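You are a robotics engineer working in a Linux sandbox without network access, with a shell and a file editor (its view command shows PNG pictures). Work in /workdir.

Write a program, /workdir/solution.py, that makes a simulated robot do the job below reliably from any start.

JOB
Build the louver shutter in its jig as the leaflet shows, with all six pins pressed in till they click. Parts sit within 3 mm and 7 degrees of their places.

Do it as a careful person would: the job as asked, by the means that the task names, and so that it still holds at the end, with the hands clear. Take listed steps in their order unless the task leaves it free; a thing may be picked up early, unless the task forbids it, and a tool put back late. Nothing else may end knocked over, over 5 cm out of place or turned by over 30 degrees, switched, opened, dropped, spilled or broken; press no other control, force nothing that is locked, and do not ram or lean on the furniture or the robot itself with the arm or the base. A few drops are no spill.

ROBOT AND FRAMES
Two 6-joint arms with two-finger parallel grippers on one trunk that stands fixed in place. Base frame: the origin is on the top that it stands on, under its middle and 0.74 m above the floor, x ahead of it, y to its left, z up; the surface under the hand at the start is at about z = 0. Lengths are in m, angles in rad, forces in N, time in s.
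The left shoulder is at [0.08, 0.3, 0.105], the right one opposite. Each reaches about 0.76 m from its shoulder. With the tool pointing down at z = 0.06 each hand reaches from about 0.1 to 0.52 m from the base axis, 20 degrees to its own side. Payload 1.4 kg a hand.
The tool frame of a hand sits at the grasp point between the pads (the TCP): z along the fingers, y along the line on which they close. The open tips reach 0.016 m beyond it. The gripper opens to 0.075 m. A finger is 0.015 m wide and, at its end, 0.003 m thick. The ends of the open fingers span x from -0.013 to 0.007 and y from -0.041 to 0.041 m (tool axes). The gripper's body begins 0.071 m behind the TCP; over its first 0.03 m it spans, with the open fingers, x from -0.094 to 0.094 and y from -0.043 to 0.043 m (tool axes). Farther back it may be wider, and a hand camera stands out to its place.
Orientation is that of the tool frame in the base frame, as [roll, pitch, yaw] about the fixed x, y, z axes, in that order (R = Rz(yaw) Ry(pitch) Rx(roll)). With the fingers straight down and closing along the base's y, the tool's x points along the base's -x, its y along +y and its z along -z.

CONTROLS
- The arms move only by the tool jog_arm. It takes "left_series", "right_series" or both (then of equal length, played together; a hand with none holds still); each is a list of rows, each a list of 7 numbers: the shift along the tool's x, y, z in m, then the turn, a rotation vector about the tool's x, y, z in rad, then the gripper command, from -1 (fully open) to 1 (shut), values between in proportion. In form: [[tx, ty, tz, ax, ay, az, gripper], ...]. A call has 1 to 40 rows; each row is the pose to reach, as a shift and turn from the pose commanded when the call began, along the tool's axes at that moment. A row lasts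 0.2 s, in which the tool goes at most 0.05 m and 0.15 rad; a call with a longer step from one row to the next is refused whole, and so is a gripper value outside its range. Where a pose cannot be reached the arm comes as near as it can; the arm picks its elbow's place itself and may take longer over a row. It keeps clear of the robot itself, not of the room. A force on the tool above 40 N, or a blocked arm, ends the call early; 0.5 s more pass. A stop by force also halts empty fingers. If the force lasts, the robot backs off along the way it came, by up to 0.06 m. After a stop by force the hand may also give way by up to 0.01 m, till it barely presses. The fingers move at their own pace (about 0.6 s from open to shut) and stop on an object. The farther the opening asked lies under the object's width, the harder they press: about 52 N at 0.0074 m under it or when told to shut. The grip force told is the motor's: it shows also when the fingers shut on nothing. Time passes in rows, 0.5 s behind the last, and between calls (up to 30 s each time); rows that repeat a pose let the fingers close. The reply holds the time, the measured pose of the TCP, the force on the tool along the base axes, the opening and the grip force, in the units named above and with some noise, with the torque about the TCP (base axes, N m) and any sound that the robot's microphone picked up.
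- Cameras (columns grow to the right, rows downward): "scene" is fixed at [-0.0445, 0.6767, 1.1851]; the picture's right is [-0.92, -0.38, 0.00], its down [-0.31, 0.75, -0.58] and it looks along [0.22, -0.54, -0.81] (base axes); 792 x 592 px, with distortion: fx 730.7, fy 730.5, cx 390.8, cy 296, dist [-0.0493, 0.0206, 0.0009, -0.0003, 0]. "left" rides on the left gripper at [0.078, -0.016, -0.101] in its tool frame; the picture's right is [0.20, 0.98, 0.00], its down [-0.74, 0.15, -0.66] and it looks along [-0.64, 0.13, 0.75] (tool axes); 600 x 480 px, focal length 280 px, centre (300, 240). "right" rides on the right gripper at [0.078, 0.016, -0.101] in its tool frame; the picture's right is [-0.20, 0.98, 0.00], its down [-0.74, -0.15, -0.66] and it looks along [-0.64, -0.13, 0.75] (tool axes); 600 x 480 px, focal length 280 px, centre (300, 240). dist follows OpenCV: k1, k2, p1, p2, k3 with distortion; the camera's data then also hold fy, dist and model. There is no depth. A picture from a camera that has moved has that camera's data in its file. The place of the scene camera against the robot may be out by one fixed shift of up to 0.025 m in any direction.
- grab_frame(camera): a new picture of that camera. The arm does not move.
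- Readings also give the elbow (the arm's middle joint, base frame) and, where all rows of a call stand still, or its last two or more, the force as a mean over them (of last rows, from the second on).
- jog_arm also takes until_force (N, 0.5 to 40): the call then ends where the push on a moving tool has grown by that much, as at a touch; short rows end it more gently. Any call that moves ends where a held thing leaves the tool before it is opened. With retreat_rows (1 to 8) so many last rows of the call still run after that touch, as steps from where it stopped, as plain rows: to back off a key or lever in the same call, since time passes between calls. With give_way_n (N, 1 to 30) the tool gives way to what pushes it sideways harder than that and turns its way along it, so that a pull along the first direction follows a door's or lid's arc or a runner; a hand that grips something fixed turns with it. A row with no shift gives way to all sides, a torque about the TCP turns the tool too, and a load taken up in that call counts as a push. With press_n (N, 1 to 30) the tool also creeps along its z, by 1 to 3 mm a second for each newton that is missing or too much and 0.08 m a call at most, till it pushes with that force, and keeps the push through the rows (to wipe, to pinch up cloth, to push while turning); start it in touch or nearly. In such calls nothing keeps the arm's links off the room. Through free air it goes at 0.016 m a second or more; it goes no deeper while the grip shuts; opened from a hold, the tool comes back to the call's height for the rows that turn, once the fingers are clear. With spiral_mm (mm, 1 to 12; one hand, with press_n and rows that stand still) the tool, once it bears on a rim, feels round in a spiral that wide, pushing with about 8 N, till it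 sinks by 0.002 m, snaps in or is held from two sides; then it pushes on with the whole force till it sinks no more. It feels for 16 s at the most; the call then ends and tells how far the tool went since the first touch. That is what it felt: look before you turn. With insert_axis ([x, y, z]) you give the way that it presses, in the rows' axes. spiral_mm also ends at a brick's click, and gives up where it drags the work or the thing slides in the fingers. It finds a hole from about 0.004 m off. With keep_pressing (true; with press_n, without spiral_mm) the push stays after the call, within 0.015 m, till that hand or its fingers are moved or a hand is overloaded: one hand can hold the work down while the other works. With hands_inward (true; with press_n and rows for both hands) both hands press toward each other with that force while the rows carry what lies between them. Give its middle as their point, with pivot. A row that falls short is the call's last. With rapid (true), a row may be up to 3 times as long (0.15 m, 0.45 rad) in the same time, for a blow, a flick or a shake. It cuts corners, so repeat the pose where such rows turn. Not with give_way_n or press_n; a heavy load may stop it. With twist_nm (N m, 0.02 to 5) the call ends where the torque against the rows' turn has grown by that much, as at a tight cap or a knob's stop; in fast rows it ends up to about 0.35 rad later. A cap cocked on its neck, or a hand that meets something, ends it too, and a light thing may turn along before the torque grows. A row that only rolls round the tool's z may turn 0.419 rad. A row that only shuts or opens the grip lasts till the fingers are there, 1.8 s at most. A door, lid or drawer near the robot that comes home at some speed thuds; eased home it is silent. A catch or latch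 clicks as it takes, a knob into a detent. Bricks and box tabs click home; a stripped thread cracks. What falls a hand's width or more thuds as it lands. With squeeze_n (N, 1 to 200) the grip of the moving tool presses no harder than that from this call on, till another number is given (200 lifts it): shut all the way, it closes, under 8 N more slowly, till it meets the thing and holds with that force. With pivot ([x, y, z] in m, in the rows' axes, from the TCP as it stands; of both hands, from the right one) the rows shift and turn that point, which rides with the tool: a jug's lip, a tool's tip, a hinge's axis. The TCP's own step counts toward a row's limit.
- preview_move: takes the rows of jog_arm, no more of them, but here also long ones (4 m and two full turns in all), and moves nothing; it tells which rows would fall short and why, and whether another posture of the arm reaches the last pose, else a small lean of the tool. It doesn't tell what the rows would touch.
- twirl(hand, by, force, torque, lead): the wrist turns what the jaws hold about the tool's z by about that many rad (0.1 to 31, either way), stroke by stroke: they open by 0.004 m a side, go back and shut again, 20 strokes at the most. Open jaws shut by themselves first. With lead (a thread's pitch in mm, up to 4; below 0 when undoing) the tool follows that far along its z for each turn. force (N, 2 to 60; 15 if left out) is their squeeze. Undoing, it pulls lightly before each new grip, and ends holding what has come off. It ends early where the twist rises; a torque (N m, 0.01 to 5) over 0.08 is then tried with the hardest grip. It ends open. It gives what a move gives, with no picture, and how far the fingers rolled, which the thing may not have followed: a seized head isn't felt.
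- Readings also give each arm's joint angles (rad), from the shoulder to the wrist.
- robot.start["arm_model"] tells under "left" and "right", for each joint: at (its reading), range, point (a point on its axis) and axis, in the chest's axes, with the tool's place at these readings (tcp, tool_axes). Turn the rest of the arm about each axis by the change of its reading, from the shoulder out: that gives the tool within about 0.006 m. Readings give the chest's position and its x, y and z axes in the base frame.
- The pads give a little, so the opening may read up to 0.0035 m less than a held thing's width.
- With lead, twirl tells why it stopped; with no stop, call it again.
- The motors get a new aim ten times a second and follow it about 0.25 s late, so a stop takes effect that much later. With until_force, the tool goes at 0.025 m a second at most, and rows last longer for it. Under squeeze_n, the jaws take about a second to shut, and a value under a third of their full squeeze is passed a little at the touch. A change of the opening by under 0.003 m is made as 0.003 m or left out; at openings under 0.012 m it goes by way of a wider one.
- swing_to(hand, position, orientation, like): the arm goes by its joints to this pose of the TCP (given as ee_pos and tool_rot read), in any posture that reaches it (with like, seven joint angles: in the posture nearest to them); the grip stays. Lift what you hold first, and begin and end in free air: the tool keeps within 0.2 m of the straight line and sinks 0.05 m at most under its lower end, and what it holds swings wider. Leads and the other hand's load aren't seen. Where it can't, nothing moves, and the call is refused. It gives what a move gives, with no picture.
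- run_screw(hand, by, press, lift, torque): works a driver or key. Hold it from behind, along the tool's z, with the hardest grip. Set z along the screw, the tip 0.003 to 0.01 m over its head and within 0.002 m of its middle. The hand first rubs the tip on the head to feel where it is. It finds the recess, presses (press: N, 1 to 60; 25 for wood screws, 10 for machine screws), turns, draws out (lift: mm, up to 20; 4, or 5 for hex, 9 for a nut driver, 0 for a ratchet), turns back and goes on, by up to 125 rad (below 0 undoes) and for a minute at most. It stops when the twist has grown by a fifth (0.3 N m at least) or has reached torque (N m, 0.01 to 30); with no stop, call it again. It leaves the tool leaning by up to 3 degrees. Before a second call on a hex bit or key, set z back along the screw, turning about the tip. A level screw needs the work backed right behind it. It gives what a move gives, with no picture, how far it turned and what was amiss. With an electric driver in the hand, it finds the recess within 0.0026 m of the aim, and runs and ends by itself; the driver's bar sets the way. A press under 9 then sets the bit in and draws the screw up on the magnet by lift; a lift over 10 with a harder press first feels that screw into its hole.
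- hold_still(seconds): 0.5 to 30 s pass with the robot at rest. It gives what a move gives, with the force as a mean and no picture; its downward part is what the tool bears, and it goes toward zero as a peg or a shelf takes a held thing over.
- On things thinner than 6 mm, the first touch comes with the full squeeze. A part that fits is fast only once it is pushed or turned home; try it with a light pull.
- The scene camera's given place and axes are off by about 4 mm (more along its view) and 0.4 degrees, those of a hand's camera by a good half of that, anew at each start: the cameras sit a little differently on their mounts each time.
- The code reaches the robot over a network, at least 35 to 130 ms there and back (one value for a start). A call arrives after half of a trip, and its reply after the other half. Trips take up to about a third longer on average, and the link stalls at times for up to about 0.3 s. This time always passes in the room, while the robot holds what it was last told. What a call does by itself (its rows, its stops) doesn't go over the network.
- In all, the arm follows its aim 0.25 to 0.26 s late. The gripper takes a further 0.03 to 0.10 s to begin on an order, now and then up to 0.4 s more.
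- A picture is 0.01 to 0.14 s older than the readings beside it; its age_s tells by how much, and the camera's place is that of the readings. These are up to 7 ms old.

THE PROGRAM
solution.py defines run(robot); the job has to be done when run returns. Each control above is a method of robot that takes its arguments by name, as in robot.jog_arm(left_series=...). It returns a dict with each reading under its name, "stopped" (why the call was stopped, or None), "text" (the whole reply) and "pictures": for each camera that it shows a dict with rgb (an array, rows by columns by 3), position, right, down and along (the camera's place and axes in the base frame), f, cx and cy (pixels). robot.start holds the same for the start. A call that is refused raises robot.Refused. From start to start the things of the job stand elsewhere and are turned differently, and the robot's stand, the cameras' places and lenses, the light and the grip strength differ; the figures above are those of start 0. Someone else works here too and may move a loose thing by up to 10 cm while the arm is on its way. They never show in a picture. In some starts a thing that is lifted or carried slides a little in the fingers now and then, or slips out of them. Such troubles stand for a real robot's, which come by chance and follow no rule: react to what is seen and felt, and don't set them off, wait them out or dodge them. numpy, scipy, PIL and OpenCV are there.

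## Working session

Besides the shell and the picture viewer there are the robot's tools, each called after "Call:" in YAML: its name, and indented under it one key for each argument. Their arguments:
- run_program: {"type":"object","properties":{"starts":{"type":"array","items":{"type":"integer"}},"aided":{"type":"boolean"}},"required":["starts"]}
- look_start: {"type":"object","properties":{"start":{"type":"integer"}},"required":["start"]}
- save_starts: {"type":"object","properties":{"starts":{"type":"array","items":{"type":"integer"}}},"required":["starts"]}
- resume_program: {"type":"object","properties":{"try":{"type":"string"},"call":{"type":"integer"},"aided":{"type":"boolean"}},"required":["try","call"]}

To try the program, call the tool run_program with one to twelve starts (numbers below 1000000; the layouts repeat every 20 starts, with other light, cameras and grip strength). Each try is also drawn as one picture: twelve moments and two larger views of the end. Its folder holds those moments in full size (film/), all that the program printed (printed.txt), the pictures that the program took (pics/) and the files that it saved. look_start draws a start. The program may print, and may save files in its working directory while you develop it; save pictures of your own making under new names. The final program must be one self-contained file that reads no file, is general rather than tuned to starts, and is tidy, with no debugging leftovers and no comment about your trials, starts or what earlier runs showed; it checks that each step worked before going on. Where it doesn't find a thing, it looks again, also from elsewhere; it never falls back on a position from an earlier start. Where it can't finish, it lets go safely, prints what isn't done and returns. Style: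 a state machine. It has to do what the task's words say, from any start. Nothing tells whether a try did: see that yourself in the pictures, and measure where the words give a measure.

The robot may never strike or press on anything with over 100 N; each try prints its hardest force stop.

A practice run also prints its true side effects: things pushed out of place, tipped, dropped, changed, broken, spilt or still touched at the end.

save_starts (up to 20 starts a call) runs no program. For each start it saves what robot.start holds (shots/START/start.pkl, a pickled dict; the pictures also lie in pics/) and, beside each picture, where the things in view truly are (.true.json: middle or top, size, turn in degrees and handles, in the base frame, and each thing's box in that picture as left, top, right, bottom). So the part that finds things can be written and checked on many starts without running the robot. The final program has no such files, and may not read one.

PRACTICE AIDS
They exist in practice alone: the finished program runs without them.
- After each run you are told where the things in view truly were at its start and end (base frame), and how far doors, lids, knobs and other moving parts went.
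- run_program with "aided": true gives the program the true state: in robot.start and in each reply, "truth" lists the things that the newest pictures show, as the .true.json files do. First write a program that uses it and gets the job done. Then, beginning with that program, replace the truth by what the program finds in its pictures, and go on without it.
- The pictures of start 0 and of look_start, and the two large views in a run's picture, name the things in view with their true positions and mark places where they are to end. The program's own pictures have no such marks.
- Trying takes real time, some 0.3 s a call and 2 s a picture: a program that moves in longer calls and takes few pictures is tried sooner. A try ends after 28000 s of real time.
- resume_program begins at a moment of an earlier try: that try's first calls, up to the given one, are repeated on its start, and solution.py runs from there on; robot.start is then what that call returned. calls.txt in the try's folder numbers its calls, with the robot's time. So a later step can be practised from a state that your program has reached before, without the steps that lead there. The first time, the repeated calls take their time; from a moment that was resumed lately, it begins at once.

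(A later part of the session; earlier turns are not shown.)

View /workdir/tmp/mont0.png

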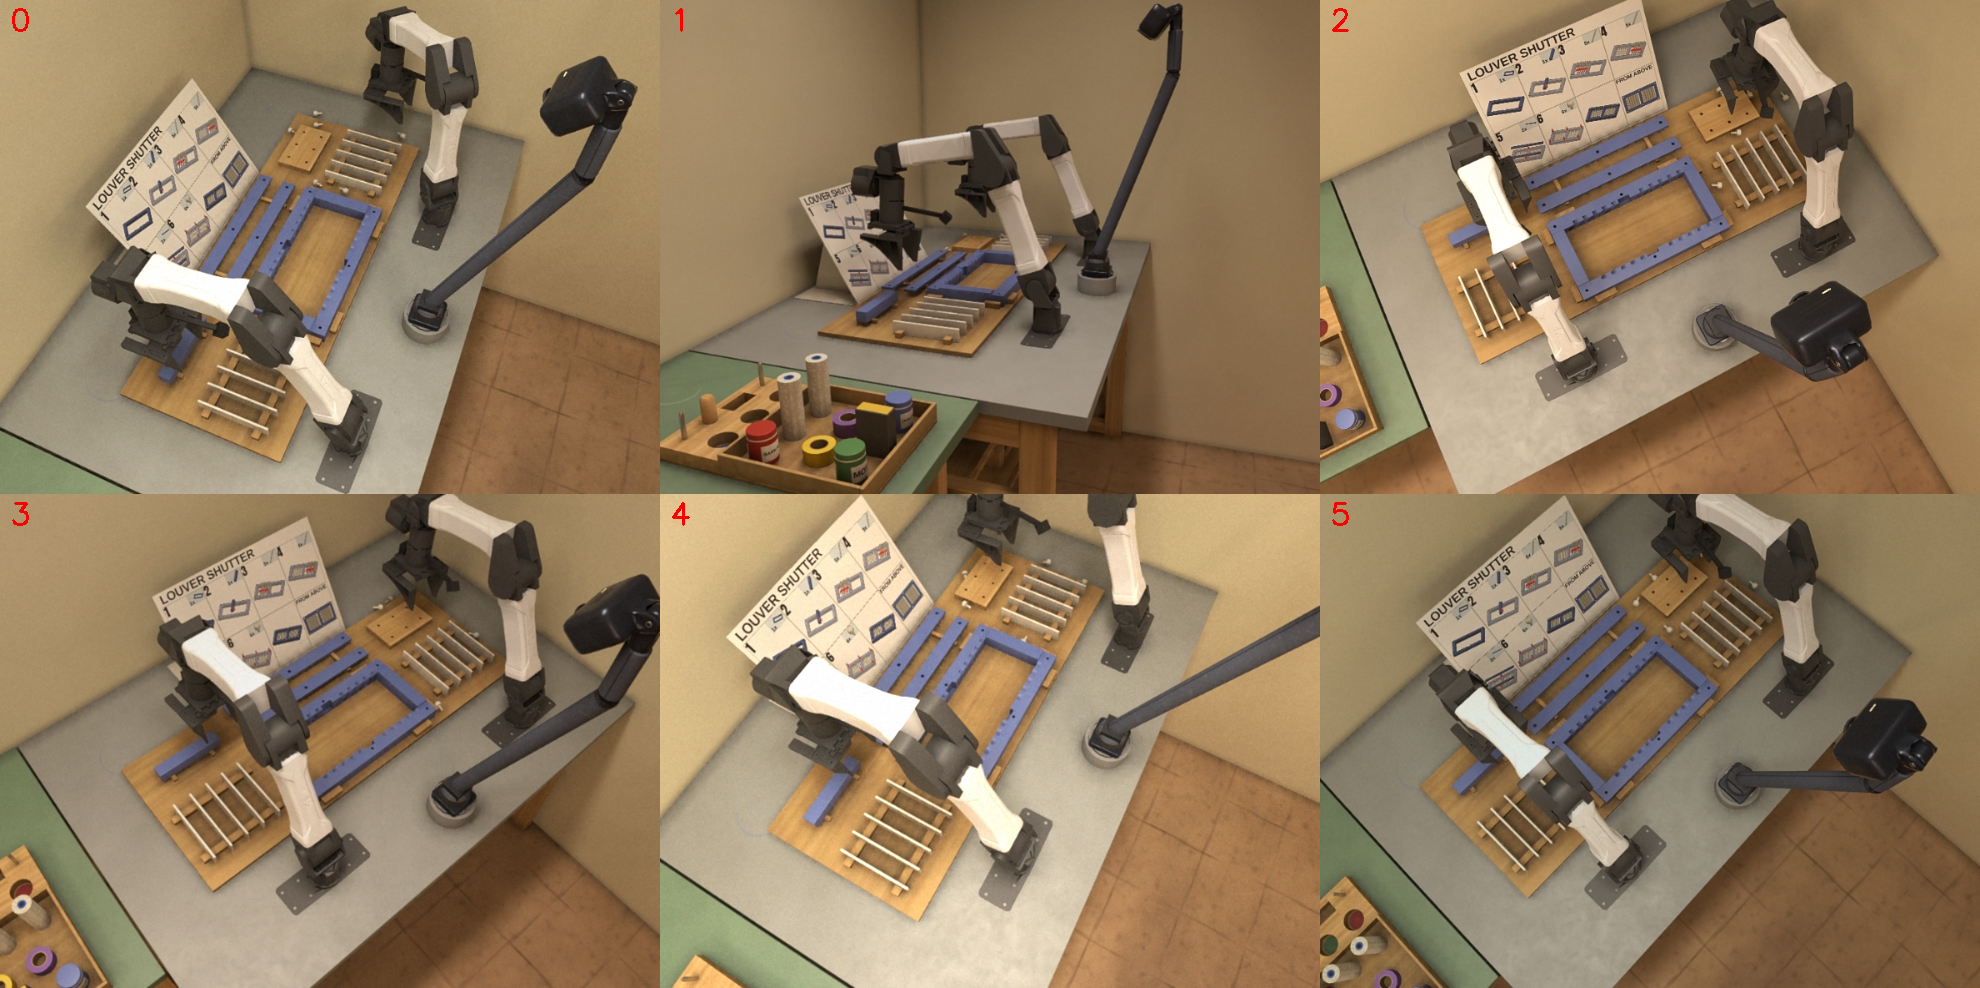

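View /workdir/tmp/mont12.png

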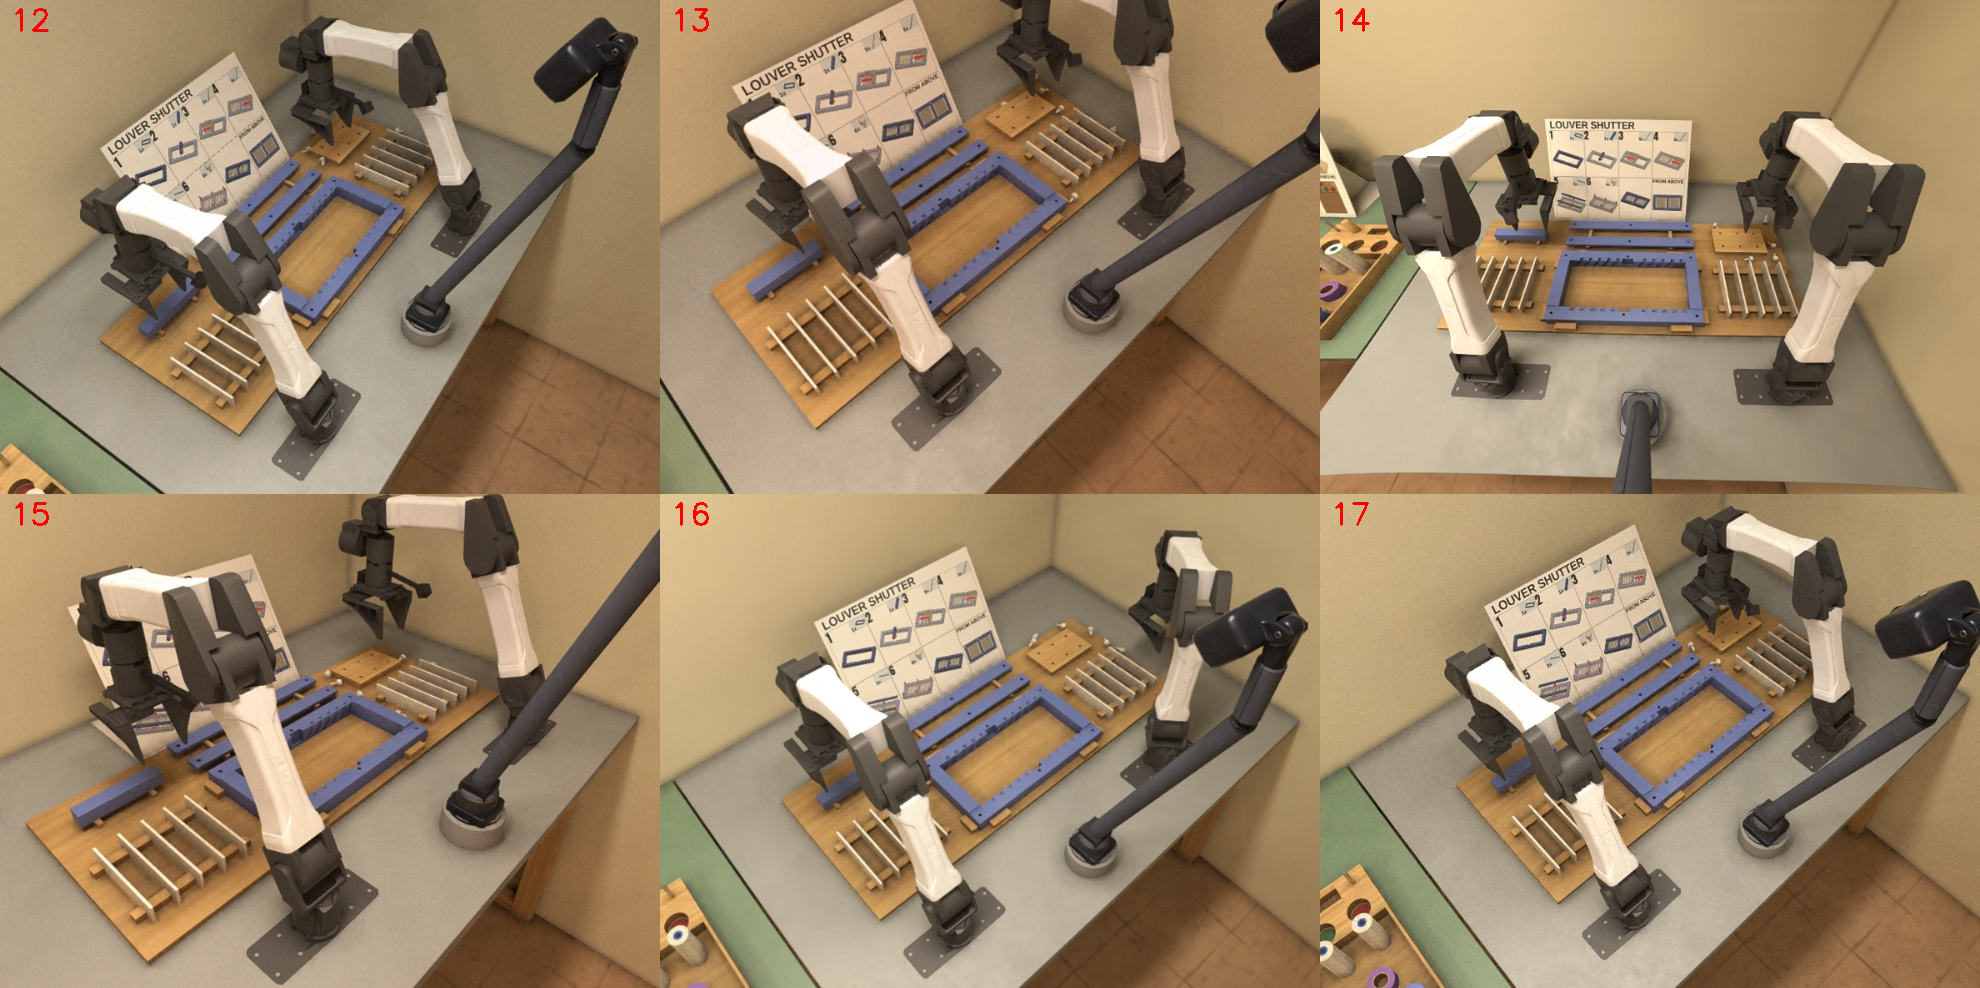

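```bash
cd /workdir; cat > solution.py <<'E'
import numpy as np, pickle, time
from scipy.spatial.transform import Rotation as Rot

def R_of(rpy): return Rot.from_euler('xyz', rpy).as_matrix()
DOWN = R_of([np.pi,0,np.pi])
def ori(yaw=0,pitch=0,roll=0):
    return Rot.from_euler('z',yaw).as_matrix()@Rot.from_euler('y',pitch).as_matrix()@Rot.from_euler('x',roll).as_matrix()@DOWN

def run(robot):
    log=[]
    def swing(h,p,R):
        try:
            r=robot.swing_to(hand=h,position=list(map(float,p)),orientation=list(map(float,Rot.from_matrix(R).as_euler('xyz'))))
            print(r['text'])
        except robot.Refused as e:
            print('refused',e)
    def pic(h):
        r=robot.grab_frame(camera=h)
        print(r['text'], r.keys())
        log.append(r)
    print([a for a in dir(robot) if not a.startswith('_')])
    r=robot.jog_arm(left_series=[[0,0,-0.03,0,0,0,-1]])
    print(r['text'], list(r['pictures'].keys()))
    y0=0.045
    swing('left',[0.42,y0+0.10,0.25],ori(0,-0.55)); pic('left')
    swing('left',[0.50,y0+0.12,0.27],ori(0,-0.55)); pic('left')
    swing('left',[0.50,y0+0.12,0.19],ori(0,-0.55)); pic('left')
    swing('left',[0.50,y0+0.0,0.19],ori(0,-0.55)); pic('left')
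    swing('left',[0.50,y0+0.0,0.27],ori(0,-0.55)); pic('left')
    swing('left',[0.35,0.33,0.2],ori(0,0)); 
    swing('right',[0.50,y0-0.12,0.27],ori(0,-0.55)); pic('right')
    swing('right',[0.50,y0-0.12,0.19],ori(0,-0.55)); pic('right')
    swing('right',[0.35,y0-0.1,0.15],ori(0,0)); pic('right')
    swing('right',[0.35,y0-0.1,0.09],ori(0,0)); pic('right')
    swing('right',[0.42,y0-0.1,0.09],ori(0,0)); pic('right')
    swing('right',[0.42,y0-0.33,0.12],ori(0,0)); pic('right')
    swing('right',[0.50,y0-0.33,0.12],ori(0,0)); pic('right')
    swing('right',[0.32,y0-0.33,0.12],ori(0,0)); pic('right')
    pic('scene')
    pickle.dump(log,open('log.pkl','wb'))
E
```

```text
(no output)
```

Call:
run_program:
  starts: [2]
  aided: true

```text
start 2: the program ran to its end; ended at 9 s after 29 calls; force stops 0; side effects: none; picture: runs/003_start2/film.png
truly, at the start (base frame, m): louver slat middle [0.284, 0.295, 0.028], turned -90.0 degrees; louver slat middle [0.284, 0.335, 0.028], turned -90.0 degrees; louver slat middle [0.284, 0.375, 0.028], turned -90.0 degrees; louver slat middle [0.284, 0.415, 0.028], turned -90.0 degrees; louver slat middle [0.284, 0.455, 0.028], turned -90.0 degrees; louver slat middle [0.284, -0.205, 0.028], turned -90.0 degrees; louver slat middle [0.284, -0.245, 0.028], turned -90.0 degrees; louver slat middle [0.284, -0.285, 0.028], turned -90.0 degrees; louver slat middle [0.284, -0.325, 0.028], turned -90.0 degrees; louver slat middle [0.284, -0.365, 0.028], turned -90.0 degrees; middle rail middle [0.446, 0.365, 0.035], turned 0.0 degrees; cover strip middle [0.431, 0.045, 0.028], turned -90.0 degrees; cover strip middle [0.495, 0.045, 0.028], turned -90.0 degrees; strip pin middle [0.293, -0.169, 0.019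], turned 152.0 degrees; strip pin middle [0.392, -0.279, 0.019], turned 155.0 degrees; strip pin middle [0.471, -0.361, 0.019], turned -99.0 degrees
truly, at the end (base frame, m): louver slat middle [0.284, 0.295, 0.028], turned -90.0 degrees; louver slat middle [0.284, 0.335, 0.028], turned -90.0 degrees; louver slat middle [0.284, 0.375, 0.028], turned -90.0 degrees; louver slat middle [0.284, 0.415, 0.028], turned -90.0 degrees; louver slat middle [0.284, 0.455, 0.028], turned -90.0 degrees; louver slat middle [0.284, -0.205, 0.028], turned -90.0 degrees; louver slat middle [0.284, -0.245, 0.028], turned -90.0 degrees; louver slat middle [0.284, -0.285, 0.028], turned -90.0 degrees; louver slat middle [0.284, -0.325, 0.028], turned -90.0 degrees; louver slat middle [0.284, -0.365, 0.028], turned -90.0 degrees; middle rail middle [0.446, 0.365, 0.035], turned 0.0 degrees; cover strip middle [0.431, 0.045, 0.028], turned -90.0 degrees; cover strip middle [0.495, 0.045, 0.028], turned -90.0 degrees; strip pin middle [0.293, -0.169, 0.019], turned 152.0 degrees; strip pin middle [0.392, -0.279, 0.019], turned 155.0 degrees; strip pin middle [0.471, -0.361, 0.019], turned -99.0 degrees
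pped', 'text', 'taken', 'truth', 'pictures'])
refused it found no way there; nothing moved
taken dict_keys(['stopped', 'text', 'taken', 'truth', 'pictures'])
refused it found no way there; nothing moved
refused it found no way there; nothing moved
taken dict_keys(['stopped', 'text', 'taken', 'truth', 'pictures'])
refused it found no way there; nothing moved
taken dict_keys(['stopped', 'text', 'taken', 'truth', 'pictures'])
refused it found no way there; nothing moved
taken dict_keys(['stopped', 'text', 'taken', 'truth', 'pictures'])
refused it found no way there; nothing moved
taken dict_keys(['stopped', 'text', 'taken', 'truth', 'pictures'])
refused it found no way there; nothing moved
taken dict_keys(['stopped', 'text', 'taken', 'truth', 'pictures'])
t: 7.2
left_ee_pos: [0.4986, 0.045, 0.1892]
left_tool_rot: [-3.133, 0.555, 3.14]
left_wrist_force: [0.4, 0.4, 0.6]
left_wrist_torque: [-0.02, -0.03, -0.06]
left_opening: 0.075
left_grasp_force: 0.1
left_joint angles: [0.578, 0.909, 0.0, 0.255, 1.494, 1.854, 0.503]
left_elbow: [0.2511, 0.175, 0.2672]
right_ee_pos: [0.4198, -0.2852, 0.1203]
right_tool_rot: [3.135, 0.009, -3.131]
right_wrist_force: [-5.0, -0.4, -2.4]
right_wrist_torque: [0.04, 0.0, 0.05]
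right_opening: 0.075
right_grasp_force: 0.1
right_joint angles: [0.035, 0.52, 0.0, 1.183, 1.429, 1.564, 0.024]
right_elbow: [0.2109, -0.2952, 0.3338]
chest position: [0.0001, 0.0001, 0.1051]
chest axes: [[1.0, 0.0, 0.0], [0.0, 1.0, 0.0], [0.0, 0.0, 1.0]]
taken dict_keys(['stopped', 'text', 'taken', 'truth', 'pictures'])
refused it found no way there; nothing moved
taken dict_keys(['stopped', 'text', 'taken', 'truth', 'pictures'])
t: 8.8
left_ee_pos: [0.498, 0.0453, 0.1874]
left_tool_rot: [-3.138, 0.548, 3.136]
left_wrist_force: [1.3, -0.2, -0.3]
left_wrist_torque: [-0.01, -0.01, -0.03]
left_opening: 0.075
left_grasp_force: 0.1
left_joint angles: [0.578, 0.911, 0.0, 0.258, 1.497, 1.855, 0.503]
left_elbow: [0.2511, 0.175, 0.2672]
right_ee_pos: [0.3156, -0.2848, 0.1213]
right_tool_rot: [3.136, -0.021, -3.136]
right_wrist_force: [1.5, -0.9, 2.0]
right_wrist_torque: [0.04, 0.04, 0.07]
right_opening: 0.075
right_grasp_force: 0.1
right_joint angles: [0.049, 0.124, 0.0, 1.712, 1.325, 1.564, 0.042]
right_elbow: [0.1131, -0.297, 0.367]
chest position: [0.0001, 0.0001, 0.1051]
chest axes: [[1.0, 0.0, 0.0], [0.0, 1.0, 0.0], [0.0, 0.0, 1.0]]
taken dict_keys(['stopped', 'text', 'taken', 'truth', 'pictures'])
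taken dict_keys(['stopped', 'text', 'taken', 'truth', 'pictures'])
```

```bash
cd /workdir; ls -R runs/003_start2 | head -70; cat runs/003_start2/calls.txt | cut -c1-200; grep -v -E "force|torque|opening|chest|elbow" runs/003_start2/printed.txt | head -60
```

```text
runs/003_start2:
calls.txt
film
film.png
log.pkl
pics
printed.txt
solution.py

runs/003_start2/film:
00_0s.png
01_0s.png
02_5s.png
03_5s.png
04_5s.png
05_5s.png
06_9s.png
07_9s.png
08_9s.png
09_9s.png
10_9s.png
11_9s.png

runs/003_start2/pics:
000_left.json
000_left.png
000_right.json
000_right.png
000_scene.json
000_scene.png
003_left.json
003_left.png
005_left.json
005_left.png
007_left.json
007_left.png
009_left.json
009_left.png
011_left.json
011_left.png
015_right.json
015_right.png
017_right.json
017_right.png
019_right.json
019_right.png
021_right.json
021_right.png
023_right.json
023_right.png
025_right.json
025_right.png
027_right.json
027_right.png
029_right.json
029_right.png
030_scene.json
030_scene.png
1 0.8 s jog_arm
2 1.9 s swing_to
3 2.0 s grab_frame
4 2.3 s grab_frame
5 3.2 s swing_to
6 3.4 s grab_frame
7 4.8 s swing_to
8 4.9 s grab_frame
9 5.1 s grab_frame
10 5.4 s grab_frame
11 5.7 s grab_frame
12 5.9 s grab_frame
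13 6.1 s grab_frame
14 6.4 s grab_frame
15 7.2 s swing_to
16 7.3 s grab_frame
17 7.6 s grab_frame
18 8.8 s swing_to
19 8.9 s grab_frame
20 9.0 s grab_frame
['Refused', 'start']
t: 0.8
left_ee_pos: [0.4029, 0.2963, 0.155]
left_tool_rot: [-3.133, 0.026, -3.135]
left_joint angles: [0.005, 0.447, 0.0, 1.154, 1.517, 1.564, 0.012]
left hand out of reach, approached as far as the arm can: row 1 (row 1: joint 4 at its end (1 is at the shoulder); short by 0.01 m and 0.0 rad)
right_ee_pos: [0.3999, -0.2978, 0.1307]
right_tool_rot: [3.135, 0.009, -3.133]
right_joint angles: [0.003, 0.435, 0.0, 1.271, 1.429, 1.564, -0.005]
left joints allow a turn about the tool's z of: [2.094, -2.094]
t: 1.9
left_ee_pos: [0.4158, 0.1447, 0.2467]
left_tool_rot: [3.136, 0.518, 3.105]
left_joint angles: [0.461, 0.274, 0.0, 1.045, 1.346, 1.78, 0.374]
right_ee_pos: [0.3999, -0.2979, 0.1307]
right_tool_rot: [3.135, 0.009, -3.133]
right_joint angles: [0.003, 0.435, 0.0, 1.271, 1.429, 1.564, -0.005]
taken dict_keys(['stopped', 'text', 'taken', 'truth', 'pictures'])
refused it found no way there; nothing moved
taken dict_keys(['stopped', 'text', 'taken', 'truth', 'pictures'])
t: 3.2
left_ee_pos: [0.4933, 0.1682, 0.1894]
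left_tool_rot: [3.131, 0.527, -3.123]
left_joint angles: [0.333, 0.45, 0.0, 1.047, 1.147, 1.754, 0.307]
right_ee_pos: [0.3999, -0.2978, 0.1307]
right_tool_rot: [3.135, 0.009, -3.133]
right_joint angles: [0.003, 0.435, 0.0, 1.271, 1.429, 1.564, -0.005]
taken dict_keys(['stopped', 'text', 'taken', 'truth', 'pictures'])
t: 4.8
left_ee_pos: [0.5014, 0.0425, 0.1922]
left_tool_rot: [-3.117, 0.567, 3.138]
left_joint angles: [0.576, 0.895, 0.0, 0.276, 1.466, 1.845, 0.494]
right_ee_pos: [0.3999, -0.2979, 0.1307]
right_tool_rot: [3.135, 0.009, -3.133]
right_joint angles: [0.003, 0.435, 0.0, 1.271, 1.429, 1.564, -0.005]
taken dict_keys(['stopped', 'text', 'taken', 'truth', 'pictures'])
refused it found no way there; nothing moved
taken dict_keys(['stopped', 'text', 'taken', 'truth', 'pictures'])
refused it found no way there; nothing moved
refused it found no way there; nothing moved
taken dict_keys(['stopped', 'text', 'taken', 'truth', 'pictures'])
refused it found no way there; nothing moved
taken dict_keys(['stopped', 'text', 'taken', 'truth', 'pictures'])
refused it found no way there; nothing moved
taken dict_keys(['stopped', 'text', 'taken', 'truth', 'pictures'])
refused it found no way there; nothing moved
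taken dict_keys(['stopped', 'text', 'taken', 'truth', 'pictures'])
refused it found no way there; nothing moved
taken dict_keys(['stopped', 'text', 'taken', 'truth', 'pictures'])
t: 7.2
left_ee_pos: [0.4986, 0.045, 0.1892]
left_tool_rot: [-3.133, 0.555, 3.14]
left_joint angles: [0.578, 0.909, 0.0, 0.255, 1.494, 1.854, 0.503]
right_ee_pos: [0.4198, -0.2852, 0.1203]
right_tool_rot: [3.135, 0.009, -3.131]
right_joint angles: [0.035, 0.52, 0.0, 1.183, 1.429, 1.564, 0.024]
taken dict_keys(['stopped', 'text', 'taken', 'truth', 'pictures'])
refused it found no way there; nothing moved
taken dict_keys(['stopped', 'text', 'taken', 'truth', 'pictures'])
t: 8.8
```

```bash
cd /workdir; cat > tmp/m.py <<'E'
import sys, cv2, numpy as np
# usage: m.py out scale cols rot files...
out=sys.argv[1]; sc=float(sys.argv[2]); cols=int(sys.argv[3]); rot=int(sys.argv[4])
ims=[]
for f in sys.argv[5:]:
    im=cv2.imread(f)
    if rot and 'scene' not in f: im=im[::-1,::-1].copy()
    if ims or True: im=cv2.resize(im,(int(600*sc),int(480*sc)),interpolation=cv2.INTER_CUBIC if sc>1 else cv2.INTER_AREA)
    cv2.putText(im,f.split('/')[-1][:-4],(5,15),0,0.5,(0,255,0),1)
    ims.append(im)
while len(ims)%cols: ims.append(np.zeros_like(ims[0]))
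cv2.imwrite(out,np.vstack([np.hstack(ims[i:i+cols]) for i in range(0,len(ims),cols)]))
E
P=runs/003_start2/pics; python3 tmp/m.py tmp/a.png 1.6 2 1 $P/003_left.png $P/007_left.png $P/009_left.png $P/025_right.png
```

```text
(no output)
```

View /workdir/tmp/a.png

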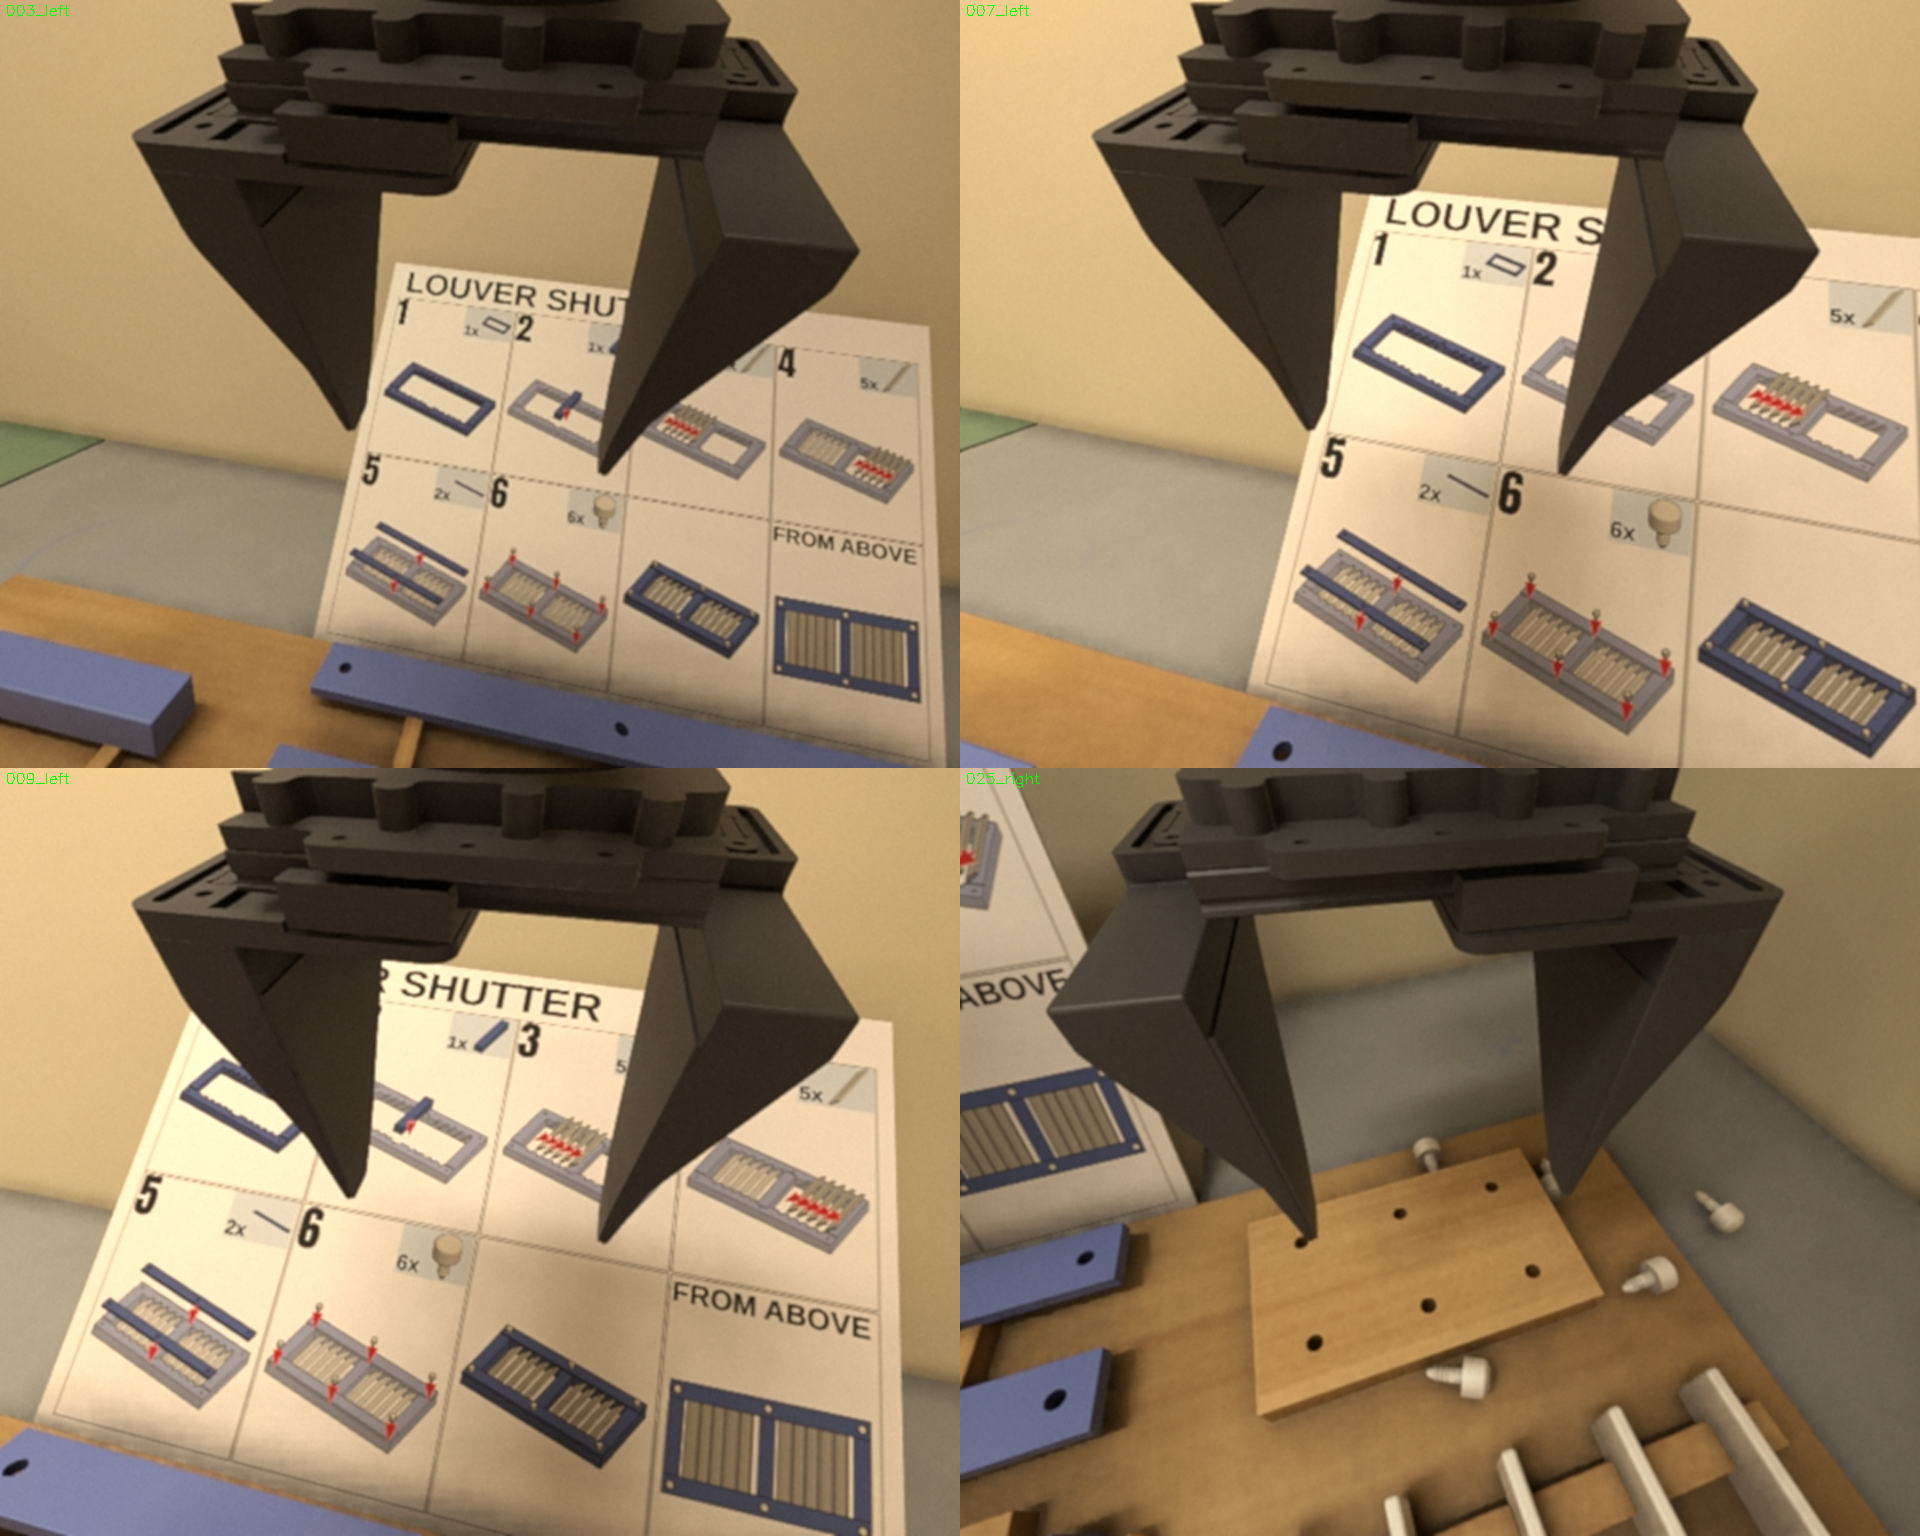

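View /workdir/runs/003_start2/film.png

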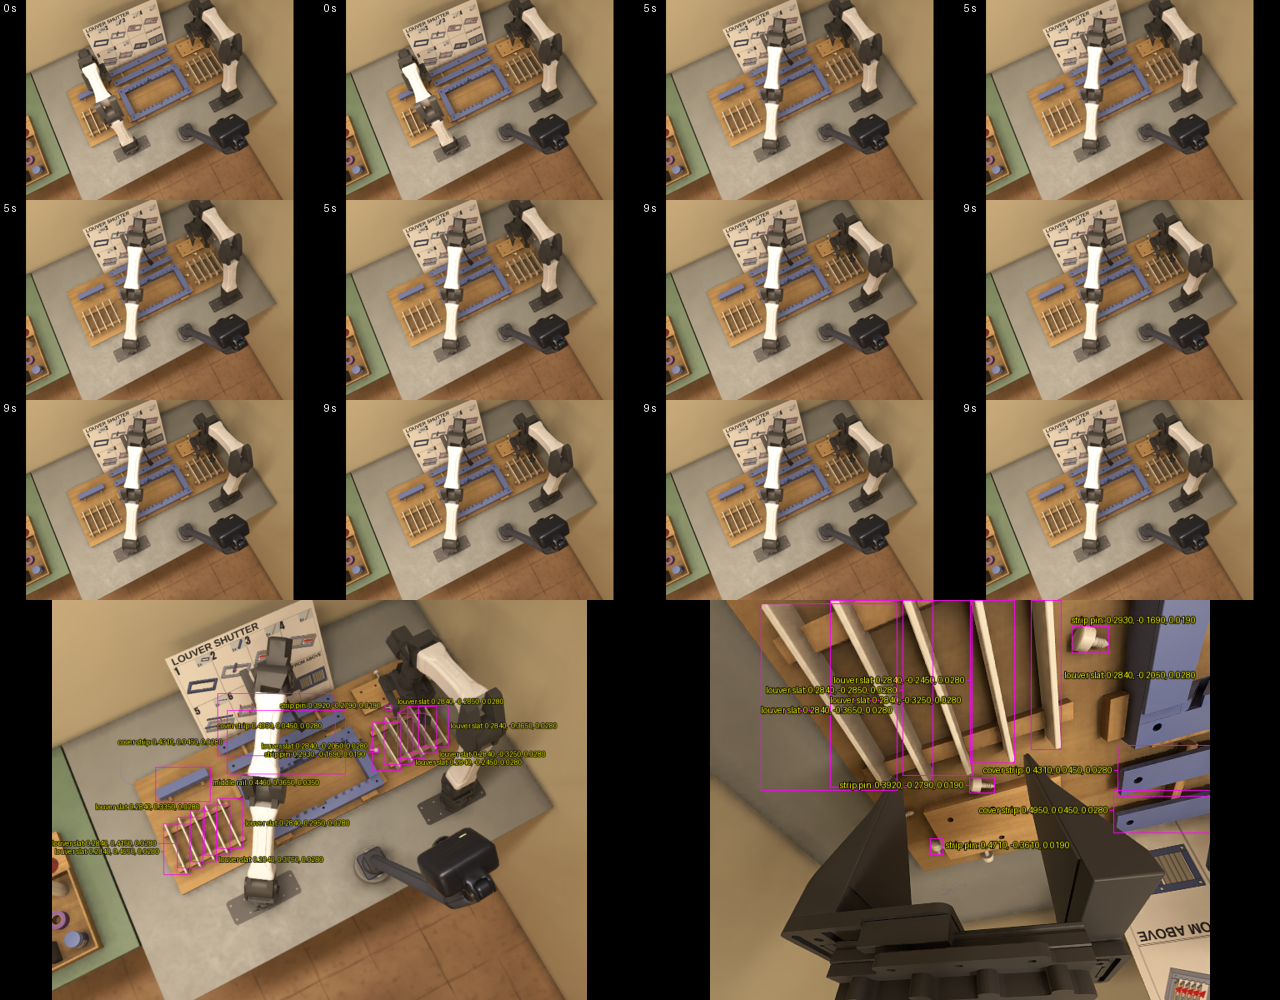

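```bash
cd /workdir; python3 - <<'E'
import pickle
l=pickle.load(open('runs/003_start2/log.pkl','rb'))
r=l[0]
print(r.keys()); print(r['taken'], r['text']); print(r['truth'] if not isinstance(r['truth'],list) else r['truth'][:3])
print({k:v for k,v in r['pictures']['left'].items() if k!='rgb'})
E
cat > tmp/kin.py <<'E'
import numpy as np, pickle
from scipy.spatial.transform import Rotation as Rot
def rotv(v): return Rot.from_rotvec(v).as_matrix()
DOWN=np.diag([-1.,1,-1])
def ori(yaw=0,pitch=0,roll=0):
    return rotv([0,0,yaw])@rotv([0,pitch,0])@rotv([roll,0,0])@DOWN
class Kin:
    def __init__(s,m,chest=(0,0,0.105)):
        idx=[0,1,3,4,5,6]
        s.q0=np.array(m['at'])[idx]; s.rng=np.array(m['range'])[idx]
        s.pt=np.array(m['point'])[idx]+chest; s.ax=np.array(m['axis'])[idx]; s.ax/=np.linalg.norm(s.ax,axis=1)[:,None]
        s.tcp=np.array(m['tcp'])+chest; s.R0=Rot.from_matrix(np.array(m['tool_axes']).T).as_matrix()
    def fk(s,q):
        R=np.eye(3); t=np.zeros(3); P=[];A=[]
        for i in range(6):
            P.append(R@s.pt[i]+t); A.append(R@s.ax[i])
            Ri=rotv(s.ax[i]*(q[i]-s.q0[i])); t=R@(s.pt[i]-Ri@s.pt[i])+t; R=R@Ri
        p=R@s.tcp+t; P=np.array(P);A=np.array(A)
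        J=np.vstack([np.cross(A,p-P).T,A.T])
        return p,R@s.R0,J,P
    def ik(s,p,R,q=None):
        q=(s.q0 if q is None else q).copy()
        for it in range(60):
            pp,RR,J,_=s.fk(q)
            e=np.r_[p-pp,Rot.from_matrix(R@RR.T).as_rotvec()]
            if np.abs(e).max()<1e-5: break
            dq=np.linalg.solve(J.T@J+1e-4*np.eye(6),J.T@e)
            q+=dq*min(1,0.4/np.abs(dq).max())
        ok=np.abs(e).max()<1e-3
        return q,(np.minimum(q-s.rng[:,0],s.rng[:,1]-q).min() if ok else -9)
if __name__=='__main__':
    st=pickle.load(open('shots/2/start.pkl','rb'))
    K=Kin(st['arm_model']['right']); np.set_printoptions(precision=3,suppress=True,linewidth=200)
    print(K.pt,K.ax,K.q0)
    for z in (0.03,0.06,0.1,0.14,0.18):
        print('z',z)
        for pitch in (0.8,0.5,0.25,0,-0.3,-0.8):
            print(' pitch',pitch,np.array([K.ik(np.array([x,-0.3,z]),ori(0,pitch))[1] for x in np.arange(0.15,0.7,0.05)]))
E
python3 tmp/kin.py
```

```text
dict_keys(['stopped', 'text', 'taken', 'truth', 'pictures'])
 taken
[{'name': 'louver slat', 'centre': [0.284, 0.335, 0.028], 'size': [0.005, 0.152, 0.031], 'yaw': -90.0, 'tilt': 0, 'foot_top_z': [0.012, 0.043]}, {'name': 'louver slat', 'centre': [0.284, 0.375, 0.028], 'size': [0.005, 0.152, 0.031], 'yaw': -90.0, 'tilt': 0, 'foot_top_z': [0.012, 0.043]}, {'name': 'louver slat', 'centre': [0.284, 0.415, 0.028], 'size': [0.005, 0.152, 0.031], 'yaw': -90.0, 'tilt': 0, 'foot_top_z': [0.012, 0.043]}]
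{'position': array([0.2985, 0.1309, 0.2957]), 'right': array([-0.1559,  0.983 , -0.0969]), 'down': array([0.312 , 0.142 , 0.9394]), 'along': array([ 0.9372,  0.1163, -0.3288]), 'f': 279.8, 'cx': 300.0, 'cy': 240.0, 'age_s': 0.043}
[[ 0.06  -0.3    0.064]
 [ 0.08  -0.3    0.105]
 [ 0.191 -0.299  0.344]
 [ 0.442 -0.298  0.371]
 [ 0.482 -0.298  0.298]
 [ 0.443 -0.298  0.262]] [[ 0.     0.     1.   ]
 [-0.004  1.     0.   ]
 [-0.004  1.     0.   ]
 [-0.004  1.     0.   ]
 [-1.    -0.004 -0.008]
 [ 0.008  0.007 -1.   ]] [ 0.004  0.434  1.27   1.429  1.564 -0.005]
z 0.03
 pitch 0.8 [ 0.22   0.128  0.015 -0.126 -0.32  -9.    -9.    -9.    -9.    -9.    -9.   ]
 pitch 0.5 [ 0.335  0.299  0.233  0.139  0.009 -0.189 -9.    -9.    -9.    -9.    -9.   ]
 pitch 0.25 [ 0.413  0.438  0.42   0.367  0.282  0.158 -0.047 -9.    -9.    -9.    -9.   ]
 pitch 0 [ 0.464  0.565  0.605  0.6    0.558  0.483  0.368  0.175 -9.    -9.    -9.   ]
 pitch -0.3 [ 0.352  0.428  0.547  0.701  0.881  0.873  0.814  0.719  0.571 -9.    -9.   ]
 pitch -0.8 [-0.2    0.128  0.168  0.246  0.377  0.539  0.726  0.934  1.167  1.398  1.262]
z 0.06
 pitch 0.8 [ 0.098  0.021 -0.081 -0.214 -0.407 -9.    -9.    -9.    -9.    -9.    -9.   ]
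 pitch 0.5 [ 0.198  0.177  0.123  0.036 -0.09  -0.299 -9.    -9.    -9.    -9.    -9.   ]
 pitch 0.25 [ 0.271  0.306  0.298  0.255  0.176  0.052 -0.181 -9.    -9.    -9.    -9.   ]
 pitch 0 [ 0.328  0.428  0.475  0.478  0.444  0.374  0.258  0.036 -9.    -9.    -9.   ]
 pitch -0.3 [ 0.363  0.541  0.65   0.749  0.772  0.755  0.702  0.61   0.453 -9.    -9.   ]
 pitch -0.8 [-0.071  0.202  0.287  0.353  0.468  0.619  0.797  0.999  1.229  1.295  1.164]
z 0.1
 pitch 0.8 [-0.066 -0.125 -0.214 -0.341 -0.541 -9.    -9.    -9.    -9.    -9.    -9.   ]
 pitch 0.5 [ 0.023  0.016 -0.027 -0.106 -0.233 -0.489 -9.    -9.    -9.    -9.    -9.   ]
 pitch 0.25 [ 0.096  0.138  0.139  0.102  0.027 -0.105 -9.    -9.    -9.    -9.    -9.   ]
 pitch 0 [ 0.165  0.26   0.309  0.318  0.29   0.221  0.095 -9.    -9.    -9.    -9.   ]
 pitch -0.3 [ 0.234  0.397  0.513  0.583  0.61   0.599  0.549  0.453  0.262 -9.    -9.   ]
 pitch -0.8 [0.075 0.297 0.45  0.505 0.606 0.743 0.91  1.106 1.233 1.151 1.016]
z 0.14
 pitch 0.8 [-0.228 -0.274 -0.354 -0.479 -0.708 -9.    -9.    -9.    -9.    -9.    -9.   ]
 pitch 0.5 [-0.143 -0.143 -0.18  -0.257 -0.395 -9.    -9.    -9.    -9.    -9.    -9.   ]
 pitch 0.25 [-0.066 -0.023 -0.019 -0.054 -0.133 -0.29  -9.    -9.    -9.    -9.    -9.   ]
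 pitch 0 [ 0.015  0.102  0.15   0.16   0.131  0.057 -0.102 -9.    -9.    -9.    -9.   ]
 pitch -0.3 [ 0.113  0.255  0.359  0.424  0.451  0.44   0.388  0.277 -9.    -9.    -9.   ]
 pitch -0.8 [0.203 0.389 0.603 0.668 0.758 0.884 1.043 1.119 1.08  0.998 0.846]
z 0.18
 pitch 0.8 [-0.388 -0.425 -0.502 -0.633 -9.    -9.    -9.    -9.    -9.    -9.    -9.   ]
 pitch 0.5 [-0.304 -0.301 -0.337 -0.42  -0.593 -9.    -9.    -9.    -9.    -9.    -9.   ]
 pitch 0.25 [-0.221 -0.181 -0.179 -0.217 -0.311 -0.626 -9.    -9.    -9.    -9.    -9.   ]
 pitch 0 [-0.128 -0.05  -0.007 -0.001 -0.037 -0.131 -9.    -9.    -9.    -9.    -9.   ]
 pitch -0.3 [-0.006  0.118  0.21   0.269  0.291  0.276  0.212  0.05  -9.    -9.    -9.   ]
 pitch -0.8 [0.204 0.402 0.582 0.734 0.849 0.925 0.962 0.961 0.92  0.83  0.555]
```

```bash
cd /workdir; cat > solution.py <<'E'
import numpy as np, pickle, time
from scipy.spatial.transform import Rotation as Rot

def rotv(v): return Rot.from_rotvec(v).as_matrix()
DOWN=np.diag([-1.,1,-1])
def ori(yaw=0,pitch=0,roll=0):
    return rotv([0,0,yaw])@rotv([0,pitch,0])@rotv([roll,0,0])@DOWN

def run(robot):
    log=[]
    def view(h,p,R,pic=True):
        try:
            r=robot.swing_to(hand=h,position=list(map(float,p)),orientation=list(map(float,Rot.from_matrix(R).as_euler('xyz'))))
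        except robot.Refused as e:
            print('refused',h,p,e); return
        if not pic: return
        r=robot.hold_still(seconds=0.5)
        g=robot.grab_frame(camera=h)
        log.append((h,p,R,r,g))
    y0=0.045
    for h,s in (('right',-1),('left',1)):
        view(h,[0.30,s*0.3,0.13],ori(0,0),False)
        for p,o in [([0.30,s*0.10,0.13],(0,0)),([0.25,s*0.10,0.11],(0,0)),([0.35,s*0.1,0.10],(0,0)),([0.25,0,0.11],(0,0)),([0.33,0,0.09],(0,0)),([0.40,0.0,0.10],(0,0)),
              ([0.33,s*0.1,0.085],(0,0.15)),([0.40,s*0.15,0.09],(0,0)),([0.47,s*0.15,0.09],(0,-0.1)),
              ([0.28,s*0.0,0.11],(-s*1.57,0)),([0.28,s*0.15,0.11],(-s*1.57,0)),([0.22,s*0.10,0.09],(-s*2.3,0)),([0.22,s*0.05,0.09],(-s*2.6,0)),([0.33,s*0.12,0.10],(-s*0.8,0)),([0.28,s*0.12,0.10],(s*0.8,0)),
              ([0.28,s*0.25,0.11],(0,0)),([0.35,s*0.25,0.11],(0,0)),([0.33,s*0.35,0.12],(0,0)),([0.45,s*0.32,0.10],(0,0)),([0.49,s*0.32,0.10],(0,-0.1)),([0.45,s*0.32,0.10],(-s*1.57,0)),([0.42,s*0.36,0.10],(s*1.57,0)),([0.28,s*0.33,0.11],(s*1.57,0)),([0.28,s*0.33,0.11],(-s*1.57,0))]:
            view(h,[p[0],p[1]+y0,p[2]],ori(*o))
        view(h,[0.25,s*0.45,0.13],ori(0,0),False)
    robot.grab_frame(camera='scene')
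    pickle.dump(log,open('log.pkl','wb'))
E
```

```text
(no output)
```

Call:
run_program:
  starts: [2]

```text
start 2: the program ran to its end; ended at 120 s after 147 calls; force stops 0; side effects: none; picture: runs/004_start2/film.png
truly, at the start (base frame, m): louver slat middle [0.284, 0.295, 0.028], turned -90.0 degrees; louver slat middle [0.284, 0.335, 0.028], turned -90.0 degrees; louver slat middle [0.284, 0.375, 0.028], turned -90.0 degrees; louver slat middle [0.284, 0.415, 0.028], turned -90.0 degrees; louver slat middle [0.284, 0.455, 0.028], turned -90.0 degrees; louver slat middle [0.284, -0.205, 0.028], turned -90.0 degrees; louver slat middle [0.284, -0.245, 0.028], turned -90.0 degrees; louver slat middle [0.284, -0.285, 0.028], turned -90.0 degrees; louver slat middle [0.284, -0.325, 0.028], turned -90.0 degrees; louver slat middle [0.284, -0.365, 0.028], turned -90.0 degrees; middle rail middle [0.446, 0.365, 0.035], turned 0.0 degrees; cover strip middle [0.431, 0.045, 0.028], turned -90.0 degrees; cover strip middle [0.495, 0.045, 0.028], turned -90.0 degrees; strip pin middle [0.293, -0.169, 0.019], turned 152.0 degrees; strip pin middle [0.392, -0.279, 0.019], turned 155.0 degrees; strip pin middle [0.471, -0.361, 0.019], turned -99.0 degrees
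truly, at the end (base frame, m): louver slat middle [0.284, 0.295, 0.028], turned -90.0 degrees; louver slat middle [0.284, 0.335, 0.028], turned -90.0 degrees; louver slat middle [0.284, 0.375, 0.028], turned -90.0 degrees; louver slat middle [0.284, 0.415, 0.028], turned -90.0 degrees; louver slat middle [0.284, 0.455, 0.028], turned -90.0 degrees; louver slat middle [0.284, -0.205, 0.028], turned -90.0 degrees; louver slat middle [0.284, -0.245, 0.028], turned -90.0 degrees; louver slat middle [0.284, -0.285, 0.028], turned -90.0 degrees; louver slat middle [0.284, -0.325, 0.028], turned -90.0 degrees; louver slat middle [0.284, -0.365, 0.028], turned -90.0 degrees; middle rail middle [0.446, 0.365, 0.035], turned 0.0 degrees; cover strip middle [0.431, 0.045, 0.028], turned -90.0 degrees; cover strip middle [0.495, 0.045, 0.028], turned -90.0 degrees; strip pin middle [0.293, -0.169, 0.019], turned 152.0 degrees; strip pin middle [0.392, -0.279, 0.019], turned 155.0 degrees; strip pin middle [0.471, -0.361, 0.019], turned -99.0 degrees
refused right [0.4, 0.045, 0.1] it found no way there; nothing moved
```

```bash
cd /workdir; P=runs/004_start2/pics; ls $P/*right.png | tr '\n' ' ' | sed 's#runs/004_start2/pics/##g'; F=($(ls $P/*right.png)); python3 tmp/m.py tmp/a.png 1.05 3 1 ${F[@]:1:9}
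```

```text
000_right.png 004_right.png 008_right.png 011_right.png 014_right.png 018_right.png 022_right.png 026_right.png 029_right.png 032_right.png 036_right.png 039_right.png 043_right.png 046_right.png 050_right.png 053_right.png 056_right.png 060_right.png 063_right.png 067_right.png 070_right.png 074_right.png 077_right.png 081_right.png 
```

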